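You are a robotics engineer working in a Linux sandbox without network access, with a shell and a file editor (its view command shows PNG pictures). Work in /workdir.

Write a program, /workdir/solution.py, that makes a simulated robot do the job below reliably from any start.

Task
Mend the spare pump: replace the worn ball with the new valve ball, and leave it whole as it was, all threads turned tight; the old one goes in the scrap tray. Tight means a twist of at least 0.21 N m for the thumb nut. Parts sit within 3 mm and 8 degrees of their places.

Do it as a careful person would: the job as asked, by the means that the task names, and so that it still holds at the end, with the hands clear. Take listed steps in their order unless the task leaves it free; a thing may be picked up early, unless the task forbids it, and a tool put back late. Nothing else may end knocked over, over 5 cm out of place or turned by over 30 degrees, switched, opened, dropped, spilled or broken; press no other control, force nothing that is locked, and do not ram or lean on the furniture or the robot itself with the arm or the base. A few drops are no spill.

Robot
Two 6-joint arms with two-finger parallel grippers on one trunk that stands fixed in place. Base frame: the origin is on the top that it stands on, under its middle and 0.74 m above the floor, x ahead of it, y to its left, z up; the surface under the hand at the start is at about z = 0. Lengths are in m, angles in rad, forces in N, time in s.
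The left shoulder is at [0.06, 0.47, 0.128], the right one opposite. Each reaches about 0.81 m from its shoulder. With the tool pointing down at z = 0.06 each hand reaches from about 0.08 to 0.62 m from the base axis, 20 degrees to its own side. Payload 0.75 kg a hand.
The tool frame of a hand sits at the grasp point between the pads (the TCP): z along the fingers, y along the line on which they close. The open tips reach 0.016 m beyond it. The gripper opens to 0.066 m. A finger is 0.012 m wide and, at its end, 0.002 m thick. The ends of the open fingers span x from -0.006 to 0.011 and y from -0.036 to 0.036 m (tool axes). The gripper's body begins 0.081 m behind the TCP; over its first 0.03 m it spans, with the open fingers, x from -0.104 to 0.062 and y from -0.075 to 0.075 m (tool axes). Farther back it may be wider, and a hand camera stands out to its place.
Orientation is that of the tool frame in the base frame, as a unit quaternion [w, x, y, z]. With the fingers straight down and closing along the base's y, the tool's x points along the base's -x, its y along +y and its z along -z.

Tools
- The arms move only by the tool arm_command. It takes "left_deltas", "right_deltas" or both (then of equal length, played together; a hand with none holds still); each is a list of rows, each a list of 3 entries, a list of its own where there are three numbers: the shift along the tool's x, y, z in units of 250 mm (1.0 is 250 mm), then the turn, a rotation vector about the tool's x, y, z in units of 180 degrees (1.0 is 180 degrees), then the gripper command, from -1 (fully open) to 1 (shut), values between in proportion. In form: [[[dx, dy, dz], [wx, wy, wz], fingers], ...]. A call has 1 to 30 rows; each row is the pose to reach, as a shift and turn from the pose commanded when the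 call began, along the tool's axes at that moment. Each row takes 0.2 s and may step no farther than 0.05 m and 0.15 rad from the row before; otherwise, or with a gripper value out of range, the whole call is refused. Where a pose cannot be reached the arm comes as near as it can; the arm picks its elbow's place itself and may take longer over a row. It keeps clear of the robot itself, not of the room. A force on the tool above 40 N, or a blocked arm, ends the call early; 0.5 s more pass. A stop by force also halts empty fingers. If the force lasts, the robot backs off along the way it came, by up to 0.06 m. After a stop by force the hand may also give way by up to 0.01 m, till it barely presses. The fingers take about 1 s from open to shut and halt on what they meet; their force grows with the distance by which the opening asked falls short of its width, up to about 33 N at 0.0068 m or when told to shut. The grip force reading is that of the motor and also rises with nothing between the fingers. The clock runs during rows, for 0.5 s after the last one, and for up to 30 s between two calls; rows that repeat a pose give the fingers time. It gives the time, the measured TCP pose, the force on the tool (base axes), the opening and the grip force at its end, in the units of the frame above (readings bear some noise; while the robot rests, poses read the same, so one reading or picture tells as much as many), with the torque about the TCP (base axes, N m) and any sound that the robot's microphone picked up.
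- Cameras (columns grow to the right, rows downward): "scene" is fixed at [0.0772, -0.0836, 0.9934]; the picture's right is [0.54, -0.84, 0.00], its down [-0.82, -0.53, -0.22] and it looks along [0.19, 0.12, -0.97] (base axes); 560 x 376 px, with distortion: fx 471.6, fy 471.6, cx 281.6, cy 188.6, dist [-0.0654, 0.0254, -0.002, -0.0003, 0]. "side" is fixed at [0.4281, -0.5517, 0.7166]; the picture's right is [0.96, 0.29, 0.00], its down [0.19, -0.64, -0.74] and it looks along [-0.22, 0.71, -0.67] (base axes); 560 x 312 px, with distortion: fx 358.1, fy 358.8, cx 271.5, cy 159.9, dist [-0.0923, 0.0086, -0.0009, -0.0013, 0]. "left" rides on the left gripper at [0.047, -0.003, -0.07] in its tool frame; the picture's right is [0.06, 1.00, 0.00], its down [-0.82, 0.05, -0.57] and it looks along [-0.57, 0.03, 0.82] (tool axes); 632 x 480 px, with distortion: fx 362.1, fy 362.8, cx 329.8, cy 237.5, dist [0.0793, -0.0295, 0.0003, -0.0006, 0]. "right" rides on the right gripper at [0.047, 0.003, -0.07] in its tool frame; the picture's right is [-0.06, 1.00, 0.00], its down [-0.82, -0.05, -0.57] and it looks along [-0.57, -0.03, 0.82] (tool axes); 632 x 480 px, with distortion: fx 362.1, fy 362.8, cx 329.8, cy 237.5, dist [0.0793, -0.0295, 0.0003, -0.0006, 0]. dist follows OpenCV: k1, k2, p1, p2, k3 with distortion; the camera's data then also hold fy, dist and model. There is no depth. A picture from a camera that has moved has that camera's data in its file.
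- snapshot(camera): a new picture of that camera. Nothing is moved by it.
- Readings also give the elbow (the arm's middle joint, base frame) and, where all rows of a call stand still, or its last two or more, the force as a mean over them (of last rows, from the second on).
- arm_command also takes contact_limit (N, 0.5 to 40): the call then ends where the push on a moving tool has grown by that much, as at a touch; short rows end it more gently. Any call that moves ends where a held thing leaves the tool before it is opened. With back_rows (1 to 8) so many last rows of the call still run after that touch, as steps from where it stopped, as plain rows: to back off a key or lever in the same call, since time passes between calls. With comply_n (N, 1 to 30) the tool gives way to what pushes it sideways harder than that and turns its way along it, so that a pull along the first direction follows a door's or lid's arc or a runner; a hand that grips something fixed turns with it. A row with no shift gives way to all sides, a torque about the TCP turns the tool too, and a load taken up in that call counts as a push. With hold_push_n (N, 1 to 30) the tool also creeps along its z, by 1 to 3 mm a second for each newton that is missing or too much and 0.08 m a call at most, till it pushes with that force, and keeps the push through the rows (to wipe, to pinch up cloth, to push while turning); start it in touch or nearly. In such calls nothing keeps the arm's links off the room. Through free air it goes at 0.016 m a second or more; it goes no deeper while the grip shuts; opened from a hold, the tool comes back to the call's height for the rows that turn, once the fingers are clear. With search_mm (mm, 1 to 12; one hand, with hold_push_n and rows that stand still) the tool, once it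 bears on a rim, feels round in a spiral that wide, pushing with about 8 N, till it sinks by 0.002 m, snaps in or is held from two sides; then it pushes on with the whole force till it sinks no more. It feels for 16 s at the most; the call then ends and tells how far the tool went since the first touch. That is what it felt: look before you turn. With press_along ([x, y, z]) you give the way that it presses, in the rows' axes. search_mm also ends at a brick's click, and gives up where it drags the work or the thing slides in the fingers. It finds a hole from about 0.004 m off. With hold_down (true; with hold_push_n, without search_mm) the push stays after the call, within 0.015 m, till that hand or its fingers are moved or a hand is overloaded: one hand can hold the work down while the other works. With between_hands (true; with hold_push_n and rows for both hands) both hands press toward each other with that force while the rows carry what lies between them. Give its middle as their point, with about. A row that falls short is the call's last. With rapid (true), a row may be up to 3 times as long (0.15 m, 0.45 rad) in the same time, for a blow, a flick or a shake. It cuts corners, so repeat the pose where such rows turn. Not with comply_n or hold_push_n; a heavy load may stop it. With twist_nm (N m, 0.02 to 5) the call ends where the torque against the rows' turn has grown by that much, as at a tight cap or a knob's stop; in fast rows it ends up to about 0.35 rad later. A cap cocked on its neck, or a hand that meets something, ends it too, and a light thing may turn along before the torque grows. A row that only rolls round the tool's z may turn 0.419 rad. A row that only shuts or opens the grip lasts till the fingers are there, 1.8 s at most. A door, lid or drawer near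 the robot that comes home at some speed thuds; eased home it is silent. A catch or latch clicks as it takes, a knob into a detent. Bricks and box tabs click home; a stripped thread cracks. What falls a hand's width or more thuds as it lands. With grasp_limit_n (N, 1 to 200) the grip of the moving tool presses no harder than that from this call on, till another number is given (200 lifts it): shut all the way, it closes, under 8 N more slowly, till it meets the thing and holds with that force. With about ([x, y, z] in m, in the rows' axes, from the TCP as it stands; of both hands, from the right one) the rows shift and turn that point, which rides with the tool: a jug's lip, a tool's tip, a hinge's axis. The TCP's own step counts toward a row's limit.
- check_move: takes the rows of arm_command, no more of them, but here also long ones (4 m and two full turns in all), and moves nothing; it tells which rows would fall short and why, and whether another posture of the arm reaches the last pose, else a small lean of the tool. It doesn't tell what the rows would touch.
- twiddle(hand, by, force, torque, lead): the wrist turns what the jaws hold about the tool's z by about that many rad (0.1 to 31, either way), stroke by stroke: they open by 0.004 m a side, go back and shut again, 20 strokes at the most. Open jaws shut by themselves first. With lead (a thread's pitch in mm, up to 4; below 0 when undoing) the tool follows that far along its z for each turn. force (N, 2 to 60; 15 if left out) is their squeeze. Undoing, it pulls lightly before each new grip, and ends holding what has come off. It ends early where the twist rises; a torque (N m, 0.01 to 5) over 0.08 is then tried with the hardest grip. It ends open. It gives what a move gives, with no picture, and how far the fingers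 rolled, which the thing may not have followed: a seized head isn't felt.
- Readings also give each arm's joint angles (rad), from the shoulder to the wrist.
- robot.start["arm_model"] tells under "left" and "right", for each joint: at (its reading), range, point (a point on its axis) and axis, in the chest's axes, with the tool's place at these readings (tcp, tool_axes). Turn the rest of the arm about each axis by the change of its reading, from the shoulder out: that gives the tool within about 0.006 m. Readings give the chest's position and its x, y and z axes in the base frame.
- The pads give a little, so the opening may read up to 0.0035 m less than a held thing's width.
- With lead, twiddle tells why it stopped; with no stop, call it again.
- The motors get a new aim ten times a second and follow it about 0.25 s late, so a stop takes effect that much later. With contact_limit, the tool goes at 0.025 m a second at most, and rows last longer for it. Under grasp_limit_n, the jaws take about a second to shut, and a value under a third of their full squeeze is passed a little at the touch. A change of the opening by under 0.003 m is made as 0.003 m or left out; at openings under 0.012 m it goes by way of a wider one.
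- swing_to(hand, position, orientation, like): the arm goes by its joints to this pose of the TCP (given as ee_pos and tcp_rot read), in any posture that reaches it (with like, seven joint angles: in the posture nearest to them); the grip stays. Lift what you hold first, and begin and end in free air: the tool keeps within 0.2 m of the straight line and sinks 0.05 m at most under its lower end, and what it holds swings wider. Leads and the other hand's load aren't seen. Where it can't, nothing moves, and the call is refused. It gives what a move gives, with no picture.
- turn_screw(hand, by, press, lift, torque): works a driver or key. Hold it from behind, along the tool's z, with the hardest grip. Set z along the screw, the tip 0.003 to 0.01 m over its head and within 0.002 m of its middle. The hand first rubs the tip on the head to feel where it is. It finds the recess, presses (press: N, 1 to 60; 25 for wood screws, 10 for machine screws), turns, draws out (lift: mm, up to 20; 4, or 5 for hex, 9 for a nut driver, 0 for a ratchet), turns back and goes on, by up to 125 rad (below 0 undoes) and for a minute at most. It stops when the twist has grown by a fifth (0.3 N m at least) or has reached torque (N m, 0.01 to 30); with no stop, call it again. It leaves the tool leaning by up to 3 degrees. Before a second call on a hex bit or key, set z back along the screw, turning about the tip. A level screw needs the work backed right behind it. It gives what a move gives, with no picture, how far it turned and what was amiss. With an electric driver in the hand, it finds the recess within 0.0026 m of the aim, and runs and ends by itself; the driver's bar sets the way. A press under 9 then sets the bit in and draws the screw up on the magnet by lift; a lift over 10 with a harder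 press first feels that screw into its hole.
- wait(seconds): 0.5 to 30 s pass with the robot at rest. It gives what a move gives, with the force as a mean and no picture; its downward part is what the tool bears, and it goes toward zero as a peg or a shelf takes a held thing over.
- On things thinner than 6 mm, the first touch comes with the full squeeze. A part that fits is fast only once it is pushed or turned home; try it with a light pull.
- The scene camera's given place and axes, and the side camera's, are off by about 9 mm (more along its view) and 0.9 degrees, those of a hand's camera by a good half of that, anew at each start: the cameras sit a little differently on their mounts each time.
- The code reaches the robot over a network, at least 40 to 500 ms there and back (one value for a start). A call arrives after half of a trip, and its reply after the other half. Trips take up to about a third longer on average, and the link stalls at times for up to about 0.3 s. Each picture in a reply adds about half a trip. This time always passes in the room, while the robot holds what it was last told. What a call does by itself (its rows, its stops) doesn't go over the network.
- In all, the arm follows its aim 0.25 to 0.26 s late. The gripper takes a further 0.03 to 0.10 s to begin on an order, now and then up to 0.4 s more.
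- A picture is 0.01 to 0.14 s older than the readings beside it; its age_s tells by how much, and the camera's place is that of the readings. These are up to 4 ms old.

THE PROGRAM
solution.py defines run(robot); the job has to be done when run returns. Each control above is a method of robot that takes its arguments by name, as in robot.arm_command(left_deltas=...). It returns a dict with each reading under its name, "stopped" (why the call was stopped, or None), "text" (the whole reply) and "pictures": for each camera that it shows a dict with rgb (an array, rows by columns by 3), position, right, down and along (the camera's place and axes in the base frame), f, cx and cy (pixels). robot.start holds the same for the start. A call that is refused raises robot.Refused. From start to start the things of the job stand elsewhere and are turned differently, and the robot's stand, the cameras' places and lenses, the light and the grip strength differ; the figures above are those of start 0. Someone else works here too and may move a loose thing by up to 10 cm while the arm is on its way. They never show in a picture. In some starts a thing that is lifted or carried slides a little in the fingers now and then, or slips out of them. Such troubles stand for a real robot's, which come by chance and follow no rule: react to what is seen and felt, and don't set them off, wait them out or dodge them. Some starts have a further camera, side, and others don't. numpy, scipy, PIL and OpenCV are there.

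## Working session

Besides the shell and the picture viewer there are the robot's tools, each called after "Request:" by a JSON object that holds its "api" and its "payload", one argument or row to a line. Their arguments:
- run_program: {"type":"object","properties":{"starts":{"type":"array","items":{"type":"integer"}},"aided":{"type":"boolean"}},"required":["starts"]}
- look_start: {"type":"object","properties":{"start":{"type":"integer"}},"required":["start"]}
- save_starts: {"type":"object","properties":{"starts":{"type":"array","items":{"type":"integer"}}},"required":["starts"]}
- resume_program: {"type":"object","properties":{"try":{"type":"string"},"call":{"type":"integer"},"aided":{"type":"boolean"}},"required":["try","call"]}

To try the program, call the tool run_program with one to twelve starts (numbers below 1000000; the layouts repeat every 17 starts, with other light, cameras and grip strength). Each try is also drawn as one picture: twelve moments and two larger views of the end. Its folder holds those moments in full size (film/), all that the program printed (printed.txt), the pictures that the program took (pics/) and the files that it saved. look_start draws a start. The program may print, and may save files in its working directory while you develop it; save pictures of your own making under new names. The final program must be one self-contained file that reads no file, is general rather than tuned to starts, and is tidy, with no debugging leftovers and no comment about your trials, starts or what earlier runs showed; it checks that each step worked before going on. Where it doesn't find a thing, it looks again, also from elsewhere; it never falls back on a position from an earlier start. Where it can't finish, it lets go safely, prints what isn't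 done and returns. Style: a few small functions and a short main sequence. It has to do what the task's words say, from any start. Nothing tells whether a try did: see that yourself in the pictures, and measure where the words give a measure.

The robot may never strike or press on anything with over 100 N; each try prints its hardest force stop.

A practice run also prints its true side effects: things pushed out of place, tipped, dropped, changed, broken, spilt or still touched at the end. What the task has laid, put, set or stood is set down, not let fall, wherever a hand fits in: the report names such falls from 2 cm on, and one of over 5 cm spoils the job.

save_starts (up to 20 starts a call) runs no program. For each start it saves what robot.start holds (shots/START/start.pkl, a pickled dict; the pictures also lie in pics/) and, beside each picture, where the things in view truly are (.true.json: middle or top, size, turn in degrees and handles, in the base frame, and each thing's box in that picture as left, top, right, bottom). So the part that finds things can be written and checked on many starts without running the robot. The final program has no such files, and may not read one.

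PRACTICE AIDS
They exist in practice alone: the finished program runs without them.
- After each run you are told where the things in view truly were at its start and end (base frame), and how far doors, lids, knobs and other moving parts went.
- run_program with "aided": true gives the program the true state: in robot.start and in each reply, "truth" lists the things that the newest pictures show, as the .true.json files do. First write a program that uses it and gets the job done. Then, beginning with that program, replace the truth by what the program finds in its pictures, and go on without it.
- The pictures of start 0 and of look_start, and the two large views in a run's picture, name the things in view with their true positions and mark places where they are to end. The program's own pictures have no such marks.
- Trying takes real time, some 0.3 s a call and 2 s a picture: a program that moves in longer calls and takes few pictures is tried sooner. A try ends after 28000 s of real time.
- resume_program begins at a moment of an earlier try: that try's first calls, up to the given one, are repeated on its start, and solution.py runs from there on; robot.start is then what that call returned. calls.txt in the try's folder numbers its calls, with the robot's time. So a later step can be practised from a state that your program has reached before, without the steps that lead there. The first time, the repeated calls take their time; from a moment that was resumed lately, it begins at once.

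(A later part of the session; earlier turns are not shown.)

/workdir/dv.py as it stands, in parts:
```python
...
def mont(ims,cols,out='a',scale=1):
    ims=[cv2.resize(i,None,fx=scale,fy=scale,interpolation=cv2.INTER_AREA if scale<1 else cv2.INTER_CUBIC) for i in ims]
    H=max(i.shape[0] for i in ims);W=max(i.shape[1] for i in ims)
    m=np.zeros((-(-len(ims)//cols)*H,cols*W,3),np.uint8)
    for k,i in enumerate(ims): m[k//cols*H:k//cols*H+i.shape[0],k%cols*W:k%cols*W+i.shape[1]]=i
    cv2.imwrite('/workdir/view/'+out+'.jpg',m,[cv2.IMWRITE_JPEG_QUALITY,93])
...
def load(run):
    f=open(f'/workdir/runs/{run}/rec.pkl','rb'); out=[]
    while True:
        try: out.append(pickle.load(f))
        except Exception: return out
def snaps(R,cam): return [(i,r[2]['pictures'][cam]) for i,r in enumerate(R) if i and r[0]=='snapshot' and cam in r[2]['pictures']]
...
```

```bash
cd /workdir; cat src/40_arm.py src/50_scene.py
```

```text
# ---------------------------------------------------------------- the arms

WIDE, WRIST, STRETCH, CRUISE = 0.066, 0.2, 0.596, 0.215


class Arm:
    """One arm. aim is the commanded pose of its tool, read what the motors tell, tool where it truly is."""

    def __init__(self, robot, side):
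        self.robot, self.side, self.sign = robot, side, 1 if side == "left" else -1
        self.shoulder = np.add(robot.start["arm_model"][side]["point"][1], robot.start["chest position"])
        self.mount = (pose((0.047, -0.0029 * self.sign, -0.07), (0, 0, -0.06 * self.sign))
                      @ pose(turn=(0, -np.radians(35), 0)) @ pose(turn=(0, 0, np.pi / 2)))
        self.home = downward(self.shoulder * (1, 0.9, 0) + (0.22, 0, 0.27))
        self.error = np.zeros((2, 3))
        self.opening, self.cast = WIDE, None
        self.note(robot.start)
        self.aim = self.read

    def note(self, reply):
        turn = Rotation.from_quat(np.roll(reply[self.side + "_tcp_rot"], -1)).as_rotvec()
        self.read = pose(reply[self.side + "_ee_pos"], turn)
        self.force = np.array(reply[self.side + "_force"])
        self.torque = np.array(reply[self.side + "_ft_torque"])
        self.width = reply[self.side + "_gripper_width"]
        self.stopped = reply["stopped"]

    def bearing(self, place):
        return np.arctan2(place[1] - self.shoulder[1], place[0] - self.shoulder[0])

    def plane(self, frame):
        """The axes that turn with the arm; the error of the readings is kept in these."""
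        return pose(turn=UP * self.bearing(frame[:3, 3]))[:3, :3]

    def error_at(self, frame):
        return (self.error @ self.plane(frame).T).ravel()

    @property
    def tool(self):
        return nudged(self.read, self.error_at(self.read))

    @tool.setter
    def tool(self, frame):
        self.error = gap(self.read, frame).reshape(2, 3) @ self.plane(frame)

    def posture(self, frame):
        """A tool pose as place, lean (2) and the wrist's roll from the middle of its range."""
        axis = np.cross(-UP, frame[:3, 2])
        lean = unit(axis) * np.arctan2(size(axis), -frame[2, 2])
        roll = heading(pose(turn=-lean) @ frame) - self.bearing(frame[:3, 3])
        return np.r_[frame[:3, 3], lean[:2], (roll + np.pi) % (2 * np.pi) - np.pi]

    def frame(self, posture):
        return nudged(downward(posture[:3], posture[5] + self.bearing(posture)), np.r_[0, 0, 0, posture[3:5], 0])

    def stretch(self, frame):
        return size(frame[:3, 3] - WRIST * frame[:3, 2] - self.shoulder)

    def within_reach(self, frame):
        """The pose, leaned as far as it takes for the arm to reach it."""
        axis = unit(np.cross(frame[:3, 2], frame[:3, 3] - self.shoulder))
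        for _ in range(150):
            if self.stretch(frame) <= STRETCH:
                return frame
            frame = nudged(frame, np.r_[0, 0, 0, 0.008 * axis])
        raise Trouble(f"the {self.side} arm does not reach {frame[:3, 3].round(2)}")

    def path(self, start, goals, step):
        """Poses from start through the goals, each no more than a row from the last."""
        frames = []
        for a, b in itertools.pairwise(map(self.posture, [start, *goals])):
            turn = size((b - a)[3:5]) + abs(b[5] + self.bearing(b) - a[5] - self.bearing(a))
            count = int(max(size((b - a)[:3]) / step, turn / 0.13) + 0.999)
            frames += [self.within_reach(self.frame(p)) for p in np.linspace(a, b, count + 1)[1:]]
        return frames

    def send(self, rows, **options):
        """Play rows of (shift and turn in the tool's axes, opening)."""
        deltas = [[list(change[:3] / 0.25), list(change[3:] / np.pi), 1 - 2 * opening / WIDE]
                  for change, opening in rows]
        self.note(self.robot.arm_command(**{self.side + "_deltas": deltas}, **options))
        change, self.opening = rows[-1]
        self.aim = self.aim @ pose(change[:3], change[3:])
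        lag = gap(self.read, self.aim)
        if self.stopped or size(lag[:3]) > 0.035 or size(lag[3:]) > 0.12:
            self.aim = self.read

    def play(self, frames, **options):
        """Command these poses one after the other."""
        rows = [self.aim]
        for frame in frames:
            start, change = rows[-1], gap(rows[-1], frame)
            count = int(max(size(change[:3]) / 0.048, size(change[3:]) / 0.145)) + 1
            rows += [nudged(start, change * (k + 1) / count) for k in range(count)]
        for first in range(1, len(rows), 20):
            self.send([(gap(np.eye(4), inv(self.aim) @ row), self.opening) for row in rows[first:first + 20]],
                      **options)
            if self.stopped:
                break

    def move(self, *goals, step=0.04, **options):
        """Take the true tool through the goals; it comes to rest a few millimetres off."""
        self.play(self.path(self.aim, [nudged(goal, -self.error_at(goal)) for goal in goals], step), **options)

    def settle(self, goal, across=0.6 * MM, upright=2 * MM, tries=5):
        """Work off what the joints' friction has left between the tool and the goal."""
        for _ in range(tries):
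            miss = gap(self.tool, goal)
            if size(miss[:2]) < across and abs(miss[2]) < upright:
                break
            self.play([self.within_reach(nudged(self.aim, miss[:3] * (0.8, 0.8, 0.8)))])

    def travel(self, goal, height=CRUISE):
        """Go up, across and down."""
        self.move(*(raised(frame, max(0, height - frame[2, 3])) for frame in (self.tool, goal)), goal)

    def grip(self, opening):
        self.send([(np.zeros(6), opening)])

    def roll_rows(self, angle, rise, opening):
        count = int(abs(angle) / 0.415) + 1
        return [(np.array([0, 0, -rise, 0, 0, -angle]) * (k + 1) / count, opening) for k in range(count)]

    def roll_to(self, roll, rise=0.0, **options):
        """Turn about the tool's own axis."""
        self.send(self.roll_rows(roll - self.posture(self.aim)[5], rise, self.opening), **options)

    def look(self):
        picture = Picture(self.robot.snapshot(camera=self.side)["pictures"][self.side], self.cast)
        picture.frame = self.tool @ self.mount
        picture.blind = finger_mask(picture, self.mount, self.width)
        return picture

    def calibrate(self):
        picture = Picture(self.robot.snapshot(camera=self.side)["pictures"][self.side])
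        self.mount, share = camera_mount(picture, self.mount, self.width)
        self.cast = picture.cast
        return share


# ---------------------------------------------------------------- the table

CELL = 0.005
GRID = np.dstack(np.meshgrid(np.arange(-0.06, 0.66, CELL), np.arange(-0.6, 0.6, CELL), 0, indexing="ij"))


def bare_table(picture):
    """For each grid cell, how far the bare table reaches round it."""
    pixels = picture.shows_at(GRID)
    tone = sample(cv2.GaussianBlur(picture.tone, (0, 0), 1), pixels)
    slope = np.hypot(*map(contrast, np.gradient(tone, axis=(0, 1))))
    even = (slope < max(0.018, 3 * np.median(slope))) & picture.clear(pixels)
    _, labels, stats, _ = cv2.connectedComponentsWithStats(cv2.medianBlur(even.astype(np.uint8), 3), connectivity=4)
    table = labels == 1 + stats[1:, cv2.CC_STAT_AREA].argmax()
    return cv2.distanceTransform(np.pad(table, 1).astype(np.uint8), cv2.DIST_L2, 5)[1:-1, 1:-1] * CELL


def find_leaflet(picture):
    """The pose at which the leaflet's border is brighter inside than outside."""
    rise = unit(np.array([0.138, 0, 0.265]))
    border = [((-0.096, y, 0), rise) for y in np.linspace(-0.19, 0.19, 14)]
    border += [((-0.096, 0.21 * side, 0) + rise * up, (0, -side, 0))
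               for side in (1, -1) for up in np.linspace(0.02, 0.2, 6)]
    points, inward = np.moveaxis(np.array(border), 1, 0)
    places = GRID[70::2, 60:-60:2].reshape(-1, 1, 3)
    grey = picture.tone.mean(2)
    best = []
    for yaw in np.radians(np.arange(-45, 46, 2)):
        inner, outer = (sample(grey, picture.shows_at(places + apply(pose(turn=UP * yaw), points + inward * step)))
                        for step in (0.007, -0.011))
        score = (inner - outer).clip(-0.05, 0.08).mean(1)
        best.append((score.max(), pose(places[score.argmax(), 0], UP * yaw)))
    return max(best, key=lambda entry: entry[0])[1]


def find_pump(picture):
    """The whole pump's pose from its two brass nuts, or None."""
    nuts = [frame[:3, 3] for frame, _ in patches(picture, "brass", DECK + 0.03, 4, 14)]
    pairs = [(abs(size(a - b) - 2 * STUD_Y), a, b) for a in nuts for b in nuts if a[1] > b[1]]
    miss, a, b = min(pairs, key=lambda pair: pair[0], default=(1, None, None))
    return pose((a + b) / 2, UP * np.arctan2(b[0] - a[0], a[1] - b[1])) if miss < 0.02 else None
```

```bash
cd /workdir; cat dev/e5.py dv.py ba.py mont.py
```

```text
def run(robot):
    arms=[Arm(robot,'left'),Arm(robot,'right')]
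    c=[t for t in robot.start['truth'] if t['name']=='manifold'][0]['centre']; P=pose((c[0],c[1],0))
    nuts={1:0.098,-1:0.098}; man=[1]
    def shape(): return BODY+placed(MANIFOLD,pose(UP*DECK))*man[0]+sum([placed(NUT,pose((0,.11*s,z))) for s,z in nuts.items()],[])
    def sight(a,lee=[.02]*3+[.06]*3,enough=.7):
        pic=a.look(); s=locate(pic,shape(),inv(pic.frame)@P,lee,enough)
        if s is not None: a.tool=P@inv(s)@inv(a.mount)
        say('err',g6(a.error.ravel())); return pic
    for a in arms: a.move(a.home); a.calibrate()
    for a in arms:
        top=apply(P,(0,.11*a.sign,.122)); a.opening=0.04
        a.travel(downward(top+UP*.06,-a.sign*1.3)); sight(a)
        G=downward(top,-a.sign*1.3); a.move(raised(G,.025)); sight(a); a.settle(raised(G,.025),1e-3,.01); a.move(G); st(a,'down'); a.settle(G); st(a,'settled')
        n=7 if a.sign==1 else 5
        for k in range(12):
            a.roll_to(-2.9); a.grip(0.019); a.roll_to(2.9,0.00115); st(a,'rolled'); nuts[a.sign]+=.00115
            if k>=n:
                z=a.read[2,3]; A0=a.aim
                a.play([raised(a.aim,z-a.aim[2,3]+0.016)]); st(a,'pull'); a.look(); tr('nut')
                if a.read[2,3]-z>0.006: break
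                a.play([A0])
            a.grip(0.038)
        del nuts[a.sign]
        a.move(raised(a.tool,.04)); st(a,'up'); a.look(); a.roll_to(0); a.look(); tr('nut')
        G=downward((0.2,0.3*a.sign,0.024),-a.sign*1.0); a.travel(raised(G,.02),.17); st(a,'over'); a.look(); tr('nut')
        a.send([(np.zeros(6),a.opening)],hold_push_n=2) if a.sign==1 else a.move(raised(G,-.02),contact_limit=5)
        st(a,'set'); a.look(); tr('nut'); a.grip(.04); st(a,'open'); a.move(raised(G,.05)); st(a); a.look(); tr('nut'); a.travel(a.home); st(a)
    a=arms[0] if c[1]>0 else arms[1]
    G=downward(apply(P,(0,0,.154))); a.travel(raised(G,.035)); sight(a); a.settle(raised(G,.03),1e-3,.01); a.move(G); a.settle(G); sight(a); st(a,'at port'); a.grip(0.015); st(a,'grip'); sight(a)
    for h in (.015,.03,.05,.06):
        a.move(raised(G,h)); st(a,'lift'); a.look(); tr('manifold','cage','ball')
    man[0]=0
    G=downward((0.36,0.4*a.sign,.066)); a.travel(raised(G,.03)); st(a,'over'); a.look(); tr('manifold')
    a.send([(np.zeros(6),a.opening)],hold_push_n=3); st(a,'set'); a.grip(.04); a.move(raised(G,.05)); a.look(); tr('manifold'); a.opening=WIDE; a.travel(a.home)
    robot.snapshot(camera='scene'); say(REC.truth)
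    for a in arms:
        for x,y,z,yaw in ((0,0.02,.2,0),(0,0.045,.16,0),(-.04,0.045,.14,0),(-.03,0.09,.14,-.7),(0,0.11,.15,-1.57),(0,0.045,.17,-1.57)):
            a.travel(downward(apply(P,(x,y*a.sign,z)),yaw*a.sign),0); st(a); a.look()
        a.travel(a.home)
import glob,pickle,time,sys,os
for f in sorted(glob.glob('/workdir/src/[0-8]*.py')): exec(compile(open(f).read(),f,'exec'))
np.set_printoptions(precision=4, suppress=True, linewidth=200)
def nominal(side):
    s=1 if side=='left' else -1
    return pose((0.047,-0.0029*s,-0.07),(0,0,-0.06*s))@pose(turn=(0,-np.radians(35),0))@pose(turn=(0,0,np.pi/2))
def T_of(p,R):
    T=np.eye(4);T[:3,:3]=R;T[:3,3]=p;return T
def draw(pic,items,scale=1,mask=False):
    im=cv2.resize(pic.rgb[...,::-1].clip(0,255).astype(np.uint8),None,fx=scale,fy=scale,interpolation=cv2.INTER_CUBIC)
    for k,(shape,seen) in enumerate(items):
        e=outline(shape,inv(seen)[:3,3]) if isinstance(shape,list) else shape
        for u,v in traced(pic,*e,seen)[1]: cv2.circle(im,(int(round(((u+.5)*scale-.5)*4)),int(round(((v+.5)*scale-.5)*4))),4,[(0,0,255),(255,0,255),(0,255,0),(255,255,0)][k%4],-1,cv2.LINE_AA,2)
    if mask: cv2.drawContours(im,[(c*scale).astype(np.int32) for c in cv2.findContours(pic.blind,cv2.RETR_LIST,cv2.CHAIN_APPROX_SIMPLE)[0]],-1,(0,255,255),1)
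    return im
def mont(ims,cols,out='a',scale=1):
    ims=[cv2.resize(i,None,fx=scale,fy=scale,interpolation=cv2.INTER_AREA if scale<1 else cv2.INTER_CUBIC) for i in ims]
    H=max(i.shape[0] for i in ims);W=max(i.shape[1] for i in ims)
    m=np.zeros((-(-len(ims)//cols)*H,cols*W,3),np.uint8)
    for k,i in enumerate(ims): m[k//cols*H:k//cols*H+i.shape[0],k%cols*W:k%cols*W+i.shape[1]]=i
    cv2.imwrite('/workdir/view/'+out+'.jpg',m,[cv2.IMWRITE_JPEG_QUALITY,93])
def g6(d): return f"{(d[:3]*1000).round(1)}mm {np.degrees(d[3:]).round(2)}deg"
def load(run):
    f=open(f'/workdir/runs/{run}/rec.pkl','rb'); out=[]
    while True:
        try: out.append(pickle.load(f))
        except Exception: return out
def snaps(R,cam): return [(i,r[2]['pictures'][cam]) for i,r in enumerate(R) if i and r[0]=='snapshot' and cam in r[2]['pictures']]
def DEBUG(*a): pass
from dv import *
def bundle(build,par,pics,seens,reaches=(20,16,12,10,8,6,5,4,3,3,2,2,2),lee=[.01]*3+[.05]*3):
    keys=list(par); n=len(pics); m=len(keys); seens=list(seens); par={k:v+0.0013*(i+1)**1.3 for i,(k,v) in enumerate(par.items())}
    for reach in reaches:
        shape=build(**par); E=np.concatenate([s.edges for s in shape]); P0=E[:,0]
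        dP=[(np.concatenate([s.edges for s in build(**{**par,k:par[k]+1e-6})])[:,0]-P0)/1e-6 for k in keys]
        idx={tuple(p):i for i,p in enumerate(P0)}
        H=np.diag(np.r_[np.ones(m)/25,np.tile(np.array(lee)**-2.,n)]); b=np.zeros(m+6*n); sh=[]
        for i,(pic,seen) in enumerate(zip(pics,seens)):
            pts,px,nr=traced(pic,*outline(shape,inv(seen)[:3,3]),seen); ii=[idx[tuple(p)] for p in pts]
            off,st=pic.edges_across(px,nr,reach); sp=.45*reach; v=st/(1+(off/sp)**2/2)**2; k=(v*st).argmax(1); a=np.arange(len(k)); w=v[a,k]; r=off[a,k]
            sh.append(np.mean((st[a,k]>.15)&(abs(r)<1.2)))
            f=lambda F,P:np.sum((pic.pixels(apply(F,P))-px)*nr,1)
            J=np.array([f(seen,pts+d[ii]*1e-2)/1e-2 for d in dP]+[f(seen@pose(d[:3],d[3:]),pts)/1e-5 for d in np.eye(6)*1e-5]).T
            c=np.r_[:m,m+6*i:m+6*i+6]; H[np.ix_(c,c)]+=(J.T*w)@J; b[c]+=(J.T*w)@r
        d=np.linalg.solve(H,b)
        for j,k in enumerate(keys): par[k]+=d[j]
        for i in range(n): e=d[m+6*i:m+6*i+6]; seens[i]=seens[i]@pose(e[:3],e[3:])
    C=np.sqrt(np.diag(np.linalg.inv(H))); print(' '.join(f'{k}={par[k]:.2f}({c:.2f})' for k,c in zip(keys,C))); print(np.round(sh,2))
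    return par,seens
import sys,cv2,numpy as np,os
out,cols,scale=sys.argv[1],int(sys.argv[2]),float(sys.argv[3])
ims=[]
for f in sys.argv[4:]:
    i=cv2.imread(f); i=cv2.resize(i,None,fx=scale,fy=scale,interpolation=cv2.INTER_AREA if scale<1 else cv2.INTER_CUBIC)
    p=f.split('/'); cv2.putText(i,(p[1] if len(p)>2 else '')+' '+os.path.basename(f)[:-4],(3,14),0,0.45,(0,255,255),1); ims.append(i)
H=max(i.shape[0] for i in ims);W=max(i.shape[1] for i in ims)
rows=-(-len(ims)//cols); m=np.zeros((rows*H,cols*W,3),np.uint8)
for k,i in enumerate(ims): m[k//cols*H:k//cols*H+i.shape[0],k%cols*W:k%cols*W+i.shape[1]]=i
cv2.imwrite('view/'+out+'.jpg',m,[cv2.IMWRITE_JPEG_QUALITY,93])
```

```bash
cd /workdir; cat > t6.py <<'E'
from dv import *
R=load(sys.argv[1])
L=snaps(R,'left')[-6:]+snaps(R,'right')[-6:]
print([i for i,_ in L])
mont([np.asarray(d['rgb'])[...,::-1] for _,d in L],3,'a',1)
E
python3 t6.py 008_start4; ls runs/008_start4 runs/008_start4/pics | head -80 | tr '\n' ' '; grep '^#142' runs/008_start4/log.txt | cut -c1-3500
```

```text
[144, 146, 148, 150, 152, 154, 157, 159, 161, 163, 165, 167]
runs/008_start4: calls.txt film film.png log.txt pics printed.txt rec.pkl solution.py  runs/008_start4/pics: 000_left.json 000_left.png 000_right.json 000_right.png 000_scene.json 000_scene.png 000_side.json 000_side.png 002_left.json 002_left.png 005_right.json 005_right.png 007_left.json 007_left.png 010_left.json 010_left.png 057_left.json 057_left.png 059_left.json 059_left.png 061_left.json 061_left.png 064_left.json 064_left.png 066_left.json 066_left.png 069_left.json 069_left.png 073_right.json 073_right.png 075_right.json 075_right.png 116_right.json 116_right.png 124_right.json 124_right.png 126_right.json 126_right.png 129_right.json 129_right.png 131_right.json 131_right.png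 133_right.json 133_right.png 136_right.json 136_right.png 140_left.json 140_left.png 152_left.json 152_left.png 154_left.json 154_left.png 156_left.json 156_left.png 158_left.json 158_left.png 160_left.json 160_left.png 162_left.json 162_left.png 165_left.json 165_left.png 169_left.json 169_left.png 171_scene.json 171_scene.png 173_left.json 173_left.png 175_left.json #142 222.6 [{'name': 'valve ball', 'centre': [0.235, 0.055, 0.108], 'size': [0.022, 0.022, 0.022], 'yaw': -90.0, 'tilt': 0, 'foot_top_z': [0.097, 0.119]}, {'name': 'ball cage', 'centre': [0.234, 0.056, 0.111], 'size': [0.034, 0.034, 0.03], 'yaw': -89.0, 'tilt': 0, 'foot_top_z': [0.096, 0.126]}, {'name': 'valve ball', 'centre': [0.393, 0.041, 0.011], 'size': [0.022, 0.022, 0.022], 'yaw': 95.0, 'tilt': 0, 'foot_top_z': [0.0, 0.022]}, {'name': 'ball cage', 'centre': [0.234, -0.034, 0.111], 'size': [0.034, 0.034, 0.03], 'yaw': -89.0, 'tilt': 0, 'foot_top_z': [0.096, 0.126]}, {'name': 'manifold', 'centre': [0.357, 0.408, 0.034], 'size': [0.256, 0.054, 0.068], 'yaw': -89.0, 'tilt': 0, 'foot_top_z': [0.0, 0.068]}, {'name': 'thumb nut', 'centre': [0.243, 0.277, 0.012], 'size': [0.028, 0.028, 0.024], 'yaw': -110.0, 'tilt': 180, 'foot_top_z': [0.0, 0.024]}, {'name': 'thumb nut', 'centre': [0.203, -0.298, 0.012], 'size': [0.028, 0.028, 0.024], 'yaw': -107.0, 'tilt': 0, 'foot_top_z': [0.0, 0.024]}, {'name': 'worn ball', 'centre': [0.235, -0.035, 0.108], 'size': [0.022, 0.022, 0.022], 'yaw': -90.0, 'tilt': 0, 'foot_top_z': [0.097, 0.119]}, {'name': 'pump scrap', 'top': [0.294, 0.222, 0.004], 'size': [0.114, 0.084], 'yaw': -61.0}, {'name': 'ball rest', 'centre': [0.315, -0.24, 0.006], 'size': [0.15, 0.04, 0.012], 'yaw': -90.0, 'tilt': 0, 'foot_top_z': [0.0, 0.012]}, {'name': 'scrap tray', 'centre': [0.294, 0.222, 0.015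], 'size': [0.12, 0.09, 0.03], 'yaw': -61.0, 'tilt': 0, 'foot_top_z': [0.0, 0.03]}, {'name': 'sealed spares carton', 'centre': [0.595, 0.375, 0.015], 'size': [0.12, 0.09, 0.03], 'yaw': -84.0, 'tilt': 0, 'foot_top_z': [0.0, 0.03]}, {'name': 'sealed spares carton', 'centre': [0.595, -0.355, 0.015], 'size': [0.12, 0.09, 0.03], 'yaw': -94.0, 'tilt': 0, 'foot_top_z': [0.0, 0.03]}, {'name': 'sealed lacquer tin', 'centre': [0.605, 0.54, 0.039], 'size': [0.072, 0.072, 0.077], 'yaw': -45.0, 'tilt': 0, 'foot_top_z': [0.0, 0.077]}, {'name': 'painted swatch', 'centre': [0.615, -0.51, 0.009], 'size': [0.1, 0.056, 0.018], 'yaw': -120.0, 'tilt': 0, 'foot_top_z': [0.0, 0.018]}]
```

View /workdir/view/a.jpg

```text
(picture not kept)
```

```bash
cd /workdir; cat > t6.py <<'E'
from dv import *
R=load(sys.argv[1])
L=sorted(snaps(R,'left')[:-6]+snaps(R,'right')[:-6],key=lambda e:e[0])[2:]
print([i for i,_ in L])
ims=[]
for i,d in L[8:]:
    im=np.asarray(d['rgb'])[...,::-1].copy(); cv2.putText(im,str(i),(5,30),0,1,(0,255,255),2); ims.append(im)
mont(ims,4,'a',.75)
E
python3 t6.py 008_start5; grep -v rolled runs/008_start5/log.txt | cut -c1-260 | sed -n '24,75p'
```

```text
[6, 8, 44, 46, 48, 50, 52, 55, 58, 60, 89, 96, 98, 100, 102, 104, 107, 110, 119, 121, 123, 125, 127, 129, 131, 135]
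#64 112.1 settled r at [185.2 -49.7 123.3] lean [ 0.5 -0.5  1.1] lag [0.4 0.9 7.5]mm [ 0.5  -0.52  0.01]deg f [0.1 0.6 1.5] tq [-0.13  0.07 -0.05] w 0.04
#88 168.9 pull r at [184.3 -50.8 122. ] lean [ -1.1   0.1 163.9] lag [ -0.2  -0.1 -16.2]mm [-1.06  0.1  -0.24]deg f [  2.8   5.3 -22.9] tq [0.63 0.21 0.02] w 0.0248
#89 168.9 [('thumb nut', [0.201, 0.299, 0.012], -133.0, 0), ('thumb nut', [0.185, -0.05, 0.117], 103.0, 0)]
#95 180.2 pull r at [184.3 -50.9 127.3] lean [ -1.   -0.1 163.9] lag [-0.2 -0.2 -9.3]mm [-0.94 -0.1  -0.24]deg f [-1.3 -1.5 -3.1] tq [ 0.12 -0.01  0.02] w 0.0241
#96 180.2 [('thumb nut', [0.201, 0.299, 0.012], -133.0, 0), ('thumb nut', [0.185, -0.051, 0.125], 74.0, 2)]
#97 181.4 up r at [184.8 -51.8 152.2] lean [ -2.4   0.4 163.9] lag [  0.5  -0.9 -15.1]mm [-1.39  0.38 -0.19]deg f [ 0.1 -0.2 -1.7] tq [0.1  0.03 0.  ] w 0.0241
#100 183.8 [('thumb nut', [0.201, 0.299, 0.012], -133.0, 0), ('thumb nut', [0.184, -0.053, 0.154], -91.0, 2)]
#101 187.2 over r at [ 201.5 -298.3   50.4] lean [ 0.8 -0.6  6.8] lag [1.4 1.7 6.4]mm [ 0.89 -0.55  0.09]deg f [ 0.8 -0.2  1.8] tq [-0.08  0.05 -0.02] w 0.0241
#102 187.2 [('thumb nut', [0.201, 0.299, 0.012], -133.0, 0), ('thumb nut', [0.202, -0.296, 0.046], -107.0, 1)]
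#103 189.9 arm_command ["stopped in row 1 (right hand): the force on the tool changed by as much as was asked; the commanded pose now lies on the row's line, as far along as the tool got"]
#103 189.9 set r at [ 201.1 -297.6   16.6] lean [ 1.  -0.7  6.6] lag [0. 0. 0.]mm [0. 0. 0.]deg f [ 0.1 -1.7  4.9] tq [0.05 0.03 0.03] w 0.0241
#104 189.9 [('thumb nut', [0.201, 0.299, 0.012], -133.0, 0), ('thumb nut', [0.203, -0.296, 0.012], -107.0, 1)]
#105 191.4 open r at [ 202.2 -297.5   16.8] lean [ 1.1 -0.7  6.8] lag [1.1 0.1 0.2]mm [0. 0. 0.]deg f [ 0.5 -0.7  0.8] tq [ 0.07 -0.01  0.04] w 0.0401
#106 192.4  r at [ 198.4 -302.4   67.7] lean [-0.5  0.7  6.9] lag [-1.7 -2.4 -6.3]mm [-0.46  0.66 -0.01]deg f [ 0.2 -0.3 -2.2] tq [ 0.07 -0.06 -0.04] w 0.0401
#107 192.4 [('thumb nut', [0.201, 0.299, 0.012], -133.0, 0), ('thumb nut', [0.203, -0.296, 0.012], -108.0, 0)]
#108 195.8  r at [ 276.9 -423.6  267.6] lean [  0.4  -0.  -11.6] lag [-3.1 -0.4 -2.4]mm [ 0.45 -0.01  0.47]deg f [-2.6 -0.1 -2.7] tq [ 0.07 -0.14  0.01] w 0.0401
#110 198.9 fit 11 0.91
#110 198.9 err [ 2.1 -0.5 -0.6]mm [ 1.99 -0.24  2.25]deg
#119 206.4 fit 11 0.91
#119 206.4 err [ 2.2 -0.7  0.1]mm [ 1.97 -0.13  1.99]deg
#119 206.4 at port l at [185.4  60.1 154. ] lean [ 0.1 -0.7 72.7] lag [-1.9  1.9  0.5]mm [-0.   -0.71 -0.04]deg f [-1.1  5.4 -2.4] tq [-0.1  -0.05  0.02] w 0.0403
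#120 208.0 grip l at [185.5  60.1 154.2] lean [ 0.2 -0.7 72.7] lag [-1.8  1.9  0.7]mm [ 0.11 -0.72 -0.04]deg f [-1.1  3.3 -0.1] tq [-0.15 -0.03 -0.03] w 0.0292
#121 208.0 fit 11 0.9
#121 208.0 err [ 2.4 -0.8  0.1]mm [ 1.97 -0.22  2.  ]deg
#122 209.4 lift l at [184.4  60.3 161.9] lean [ 0.6 -0.4 72.7] lag [-0.6  0.3 -7.1]mm [ 0.58 -0.47 -0.41]deg f [ 0.7  0.1 -4.5] tq [-0.22 -0.07 -0.08] w 0.0292
#123 209.4 [('valve ball', [0.137, -0.198, 0.011], -30.0, 0), ('manifold', [0.184, 0.061, 0.13], -90.0, 1), ('ball rest', [0.265, -0.19, 0.006], -90.0, 0)]
#124 210.5 lift l at [184.4  60.  173. ] lean [ 0.8 -0.3 72.7] lag [ -0.6  -0.  -11. ]mm [ 0.81 -0.36 -0.42]deg f [-0.5  0.  -4.5] tq [-0.23 -0.15 -0.15] w 0.0292
#125 210.5 [('valve ball', [0.137, -0.198, 0.011], -30.0, 0), ('manifold', [0.184, 0.061, 0.142], -90.0, 1), ('ball rest', [0.265, -0.19, 0.006], -90.0, 0)]
#126 211.7 lift l at [184.1  60.5 192.5] lean [ 1.4 -0.2 73.1] lag [ -0.9   0.5 -11.5]mm [ 1.39 -0.25 -0.08]deg f [ 0.   1.9 -3.5] tq [-0.11 -0.02 -0.02] w 0.0292
#127 211.7 [('valve ball', [0.137, -0.198, 0.011], -30.0, 0), ('manifold', [0.184, 0.062, 0.161], -90.0, 1), ('ball rest', [0.265, -0.19, 0.006], -90.0, 0)]
#128 212.8 lift l at [183.9  61.2 201.9] lean [ 1.6 -0.1 73.1] lag [ -1.1   1.2 -12.1]mm [ 1.62 -0.14 -0.09]deg f [-1.   1.6 -4.8] tq [-0.16 -0.02  0.  ] w 0.0292
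#129 212.8 [('valve ball', [0.137, -0.198, 0.011], -30.0, 0), ('manifold', [0.184, 0.062, 0.17], -89.0, 2), ('ball rest', [0.265, -0.19, 0.006], -90.0, 0)]
#130 216.7 over l at [360.  398.3 100.4] lean [-0.8 -0.3 13.6] lag [ 0.  -1.7  4.4]mm [-0.77 -0.3   0.18]deg f [ 0.1 -0.7 -1.3] tq [0.05 0.08 0.  ] w 0.0292
#131 216.7 [('manifold', [0.358, 0.4, 0.067], -90.0, 1)]
#132 217.9 set l at [360.3 398.3  98.4] lean [-0.8 -0.4 13.4] lag [ 0.3 -1.7  2.4]mm [-0.77 -0.41  0.07]deg f [ 1.4 -0.4  0.4] tq [0.01 0.11 0.02] w 0.0292
#135 219.9 [('manifold', [0.358, 0.404, 0.034], -90.0, 0)]
#137 222.0 [{'name': 'valve ball', 'centre': [0.185, 0.105, 0.108], 'size': [0.022, 0.022, 0.022], 'yaw': -90.0, 'tilt': 0, 'foot_top_z': [0.097, 0.119]}, {'name': 'ball cage', 'centre': [0.184, 0.106, 0.111], 'size': [0.034, 0.034, 0.03], 'yaw': -90.0, 'tilt'
#138 225.0  l at [184.4  83.3 199.4] lean [-0.2 -0.5 72.1] lag [-0.6  3.3 -0.6]mm [-0.19 -0.45 -0.06]deg f [-2.   4.5 -2.1] tq [-0.08 -0.03 -0.02] w 0.0661
#140 226.6  l at [183.2 102.7 151.1] lean [ 1.1 -0.3 71.6] lag [-1.8 -2.3 -8.9]mm [ 1.12 -0.35  0.15]deg f [ 1.9 -5.1  0.7] tq [ 0.12  0.04 -0.01] w 0.0661
#142 227.9  l at [147.5 103.6 131.5] lean [ 1.4 -0.2 76.7] lag [ 2.5 -1.4 -8.5]mm [ 1.38 -0.27  0.15]deg f [ 1.5 -3.9  0.5] tq [ 0.11  0.03 -0.02] w 0.0661
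#144 230.2  l at [154.7 147.8 133.8] lean [ 1.  -0.2 33.5] lag [-0.3 -2.2 -6.2]mm [ 0.98 -0.24  0.  ]deg f [ 1.  -4.7  0.7] tq [ 0.09 -0.01  0.01] w 0.0661
#146 232.8  l at [184.8 166.6 144.4] lean [  0.5  -0.4 -22.2] lag [-0.2 -3.4 -5.6]mm [ 0.47 -0.37  0.17]deg f [ 1.5 -3.1  0.9] tq [-0.07 -0.03 -0.02] w 0.0661
#148 234.4  l at [183.6 107.5 168.4] lean [  0.2  -0.7 -18.8] lag [-1.4  2.5 -1.6]mm [ 0.18 -0.72  0.01]deg f [-0.5  3.3 -1.1] tq [-0.05 -0.04  0.  ] w 0.0661
#151 242.6  r at [187.1  38.5 197.1] lean [ -0.6  -0.1 -75.6] lag [ 2.2 -1.5 -2.9]mm [-0.66 -0.13  0.34]deg f [-1.2 -6.4 -2.7] tq [ 0.07 -0.01  0.01] w 0.0401
#153 244.1  r at [185.   17.  142.8] lean [ -2.1   0.3 -75.4] lag [ -0.    2.  -17.2]mm [-2.12  0.19  0.07]deg f [0.4 6.8 0.5] tq [-0.09  0.01  0.03] w 0.0401
#155 245.7  r at [148.8  15.9 123.6] lean [ -2.2   0.1 -79.3] lag [  3.8   0.9 -16.4]mm [-2.22  0.03  0.19]deg f [1.2 5.7 1.2] tq [-0.12 -0.01 -0.01] w 0.0401
#157 248.0  r at [155.7 -29.3 125.7] lean [ -2.    0.3 -38. ] lag [  0.6   0.7 -14.3]mm [-2.02  0.19 -0.45]deg f [1.6 5.9 0.7] tq [-0.09  0.03  0.02] w 0.0401
#159 250.6  r at [160.7 -45.5 126.2] lean [-2.9  2.7 14.3] lag [-24.7   4.5 -23.8]mm [-2.88  2.63  0.86]deg f [-13.9   1.1  -6.9] tq [ 0.12  0.27 -0.18] w 0.0378
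#161 252.2  r at [184.4  13.6 166.1] lean [-0.4  0.  14.3] lag [-0.6 -1.4 -3.9]mm [-0.39 -0.01 -0.06]deg f [-1.7 -5.  -1.9] tq [ 0.08  0.   -0.02] w 0.0401
```

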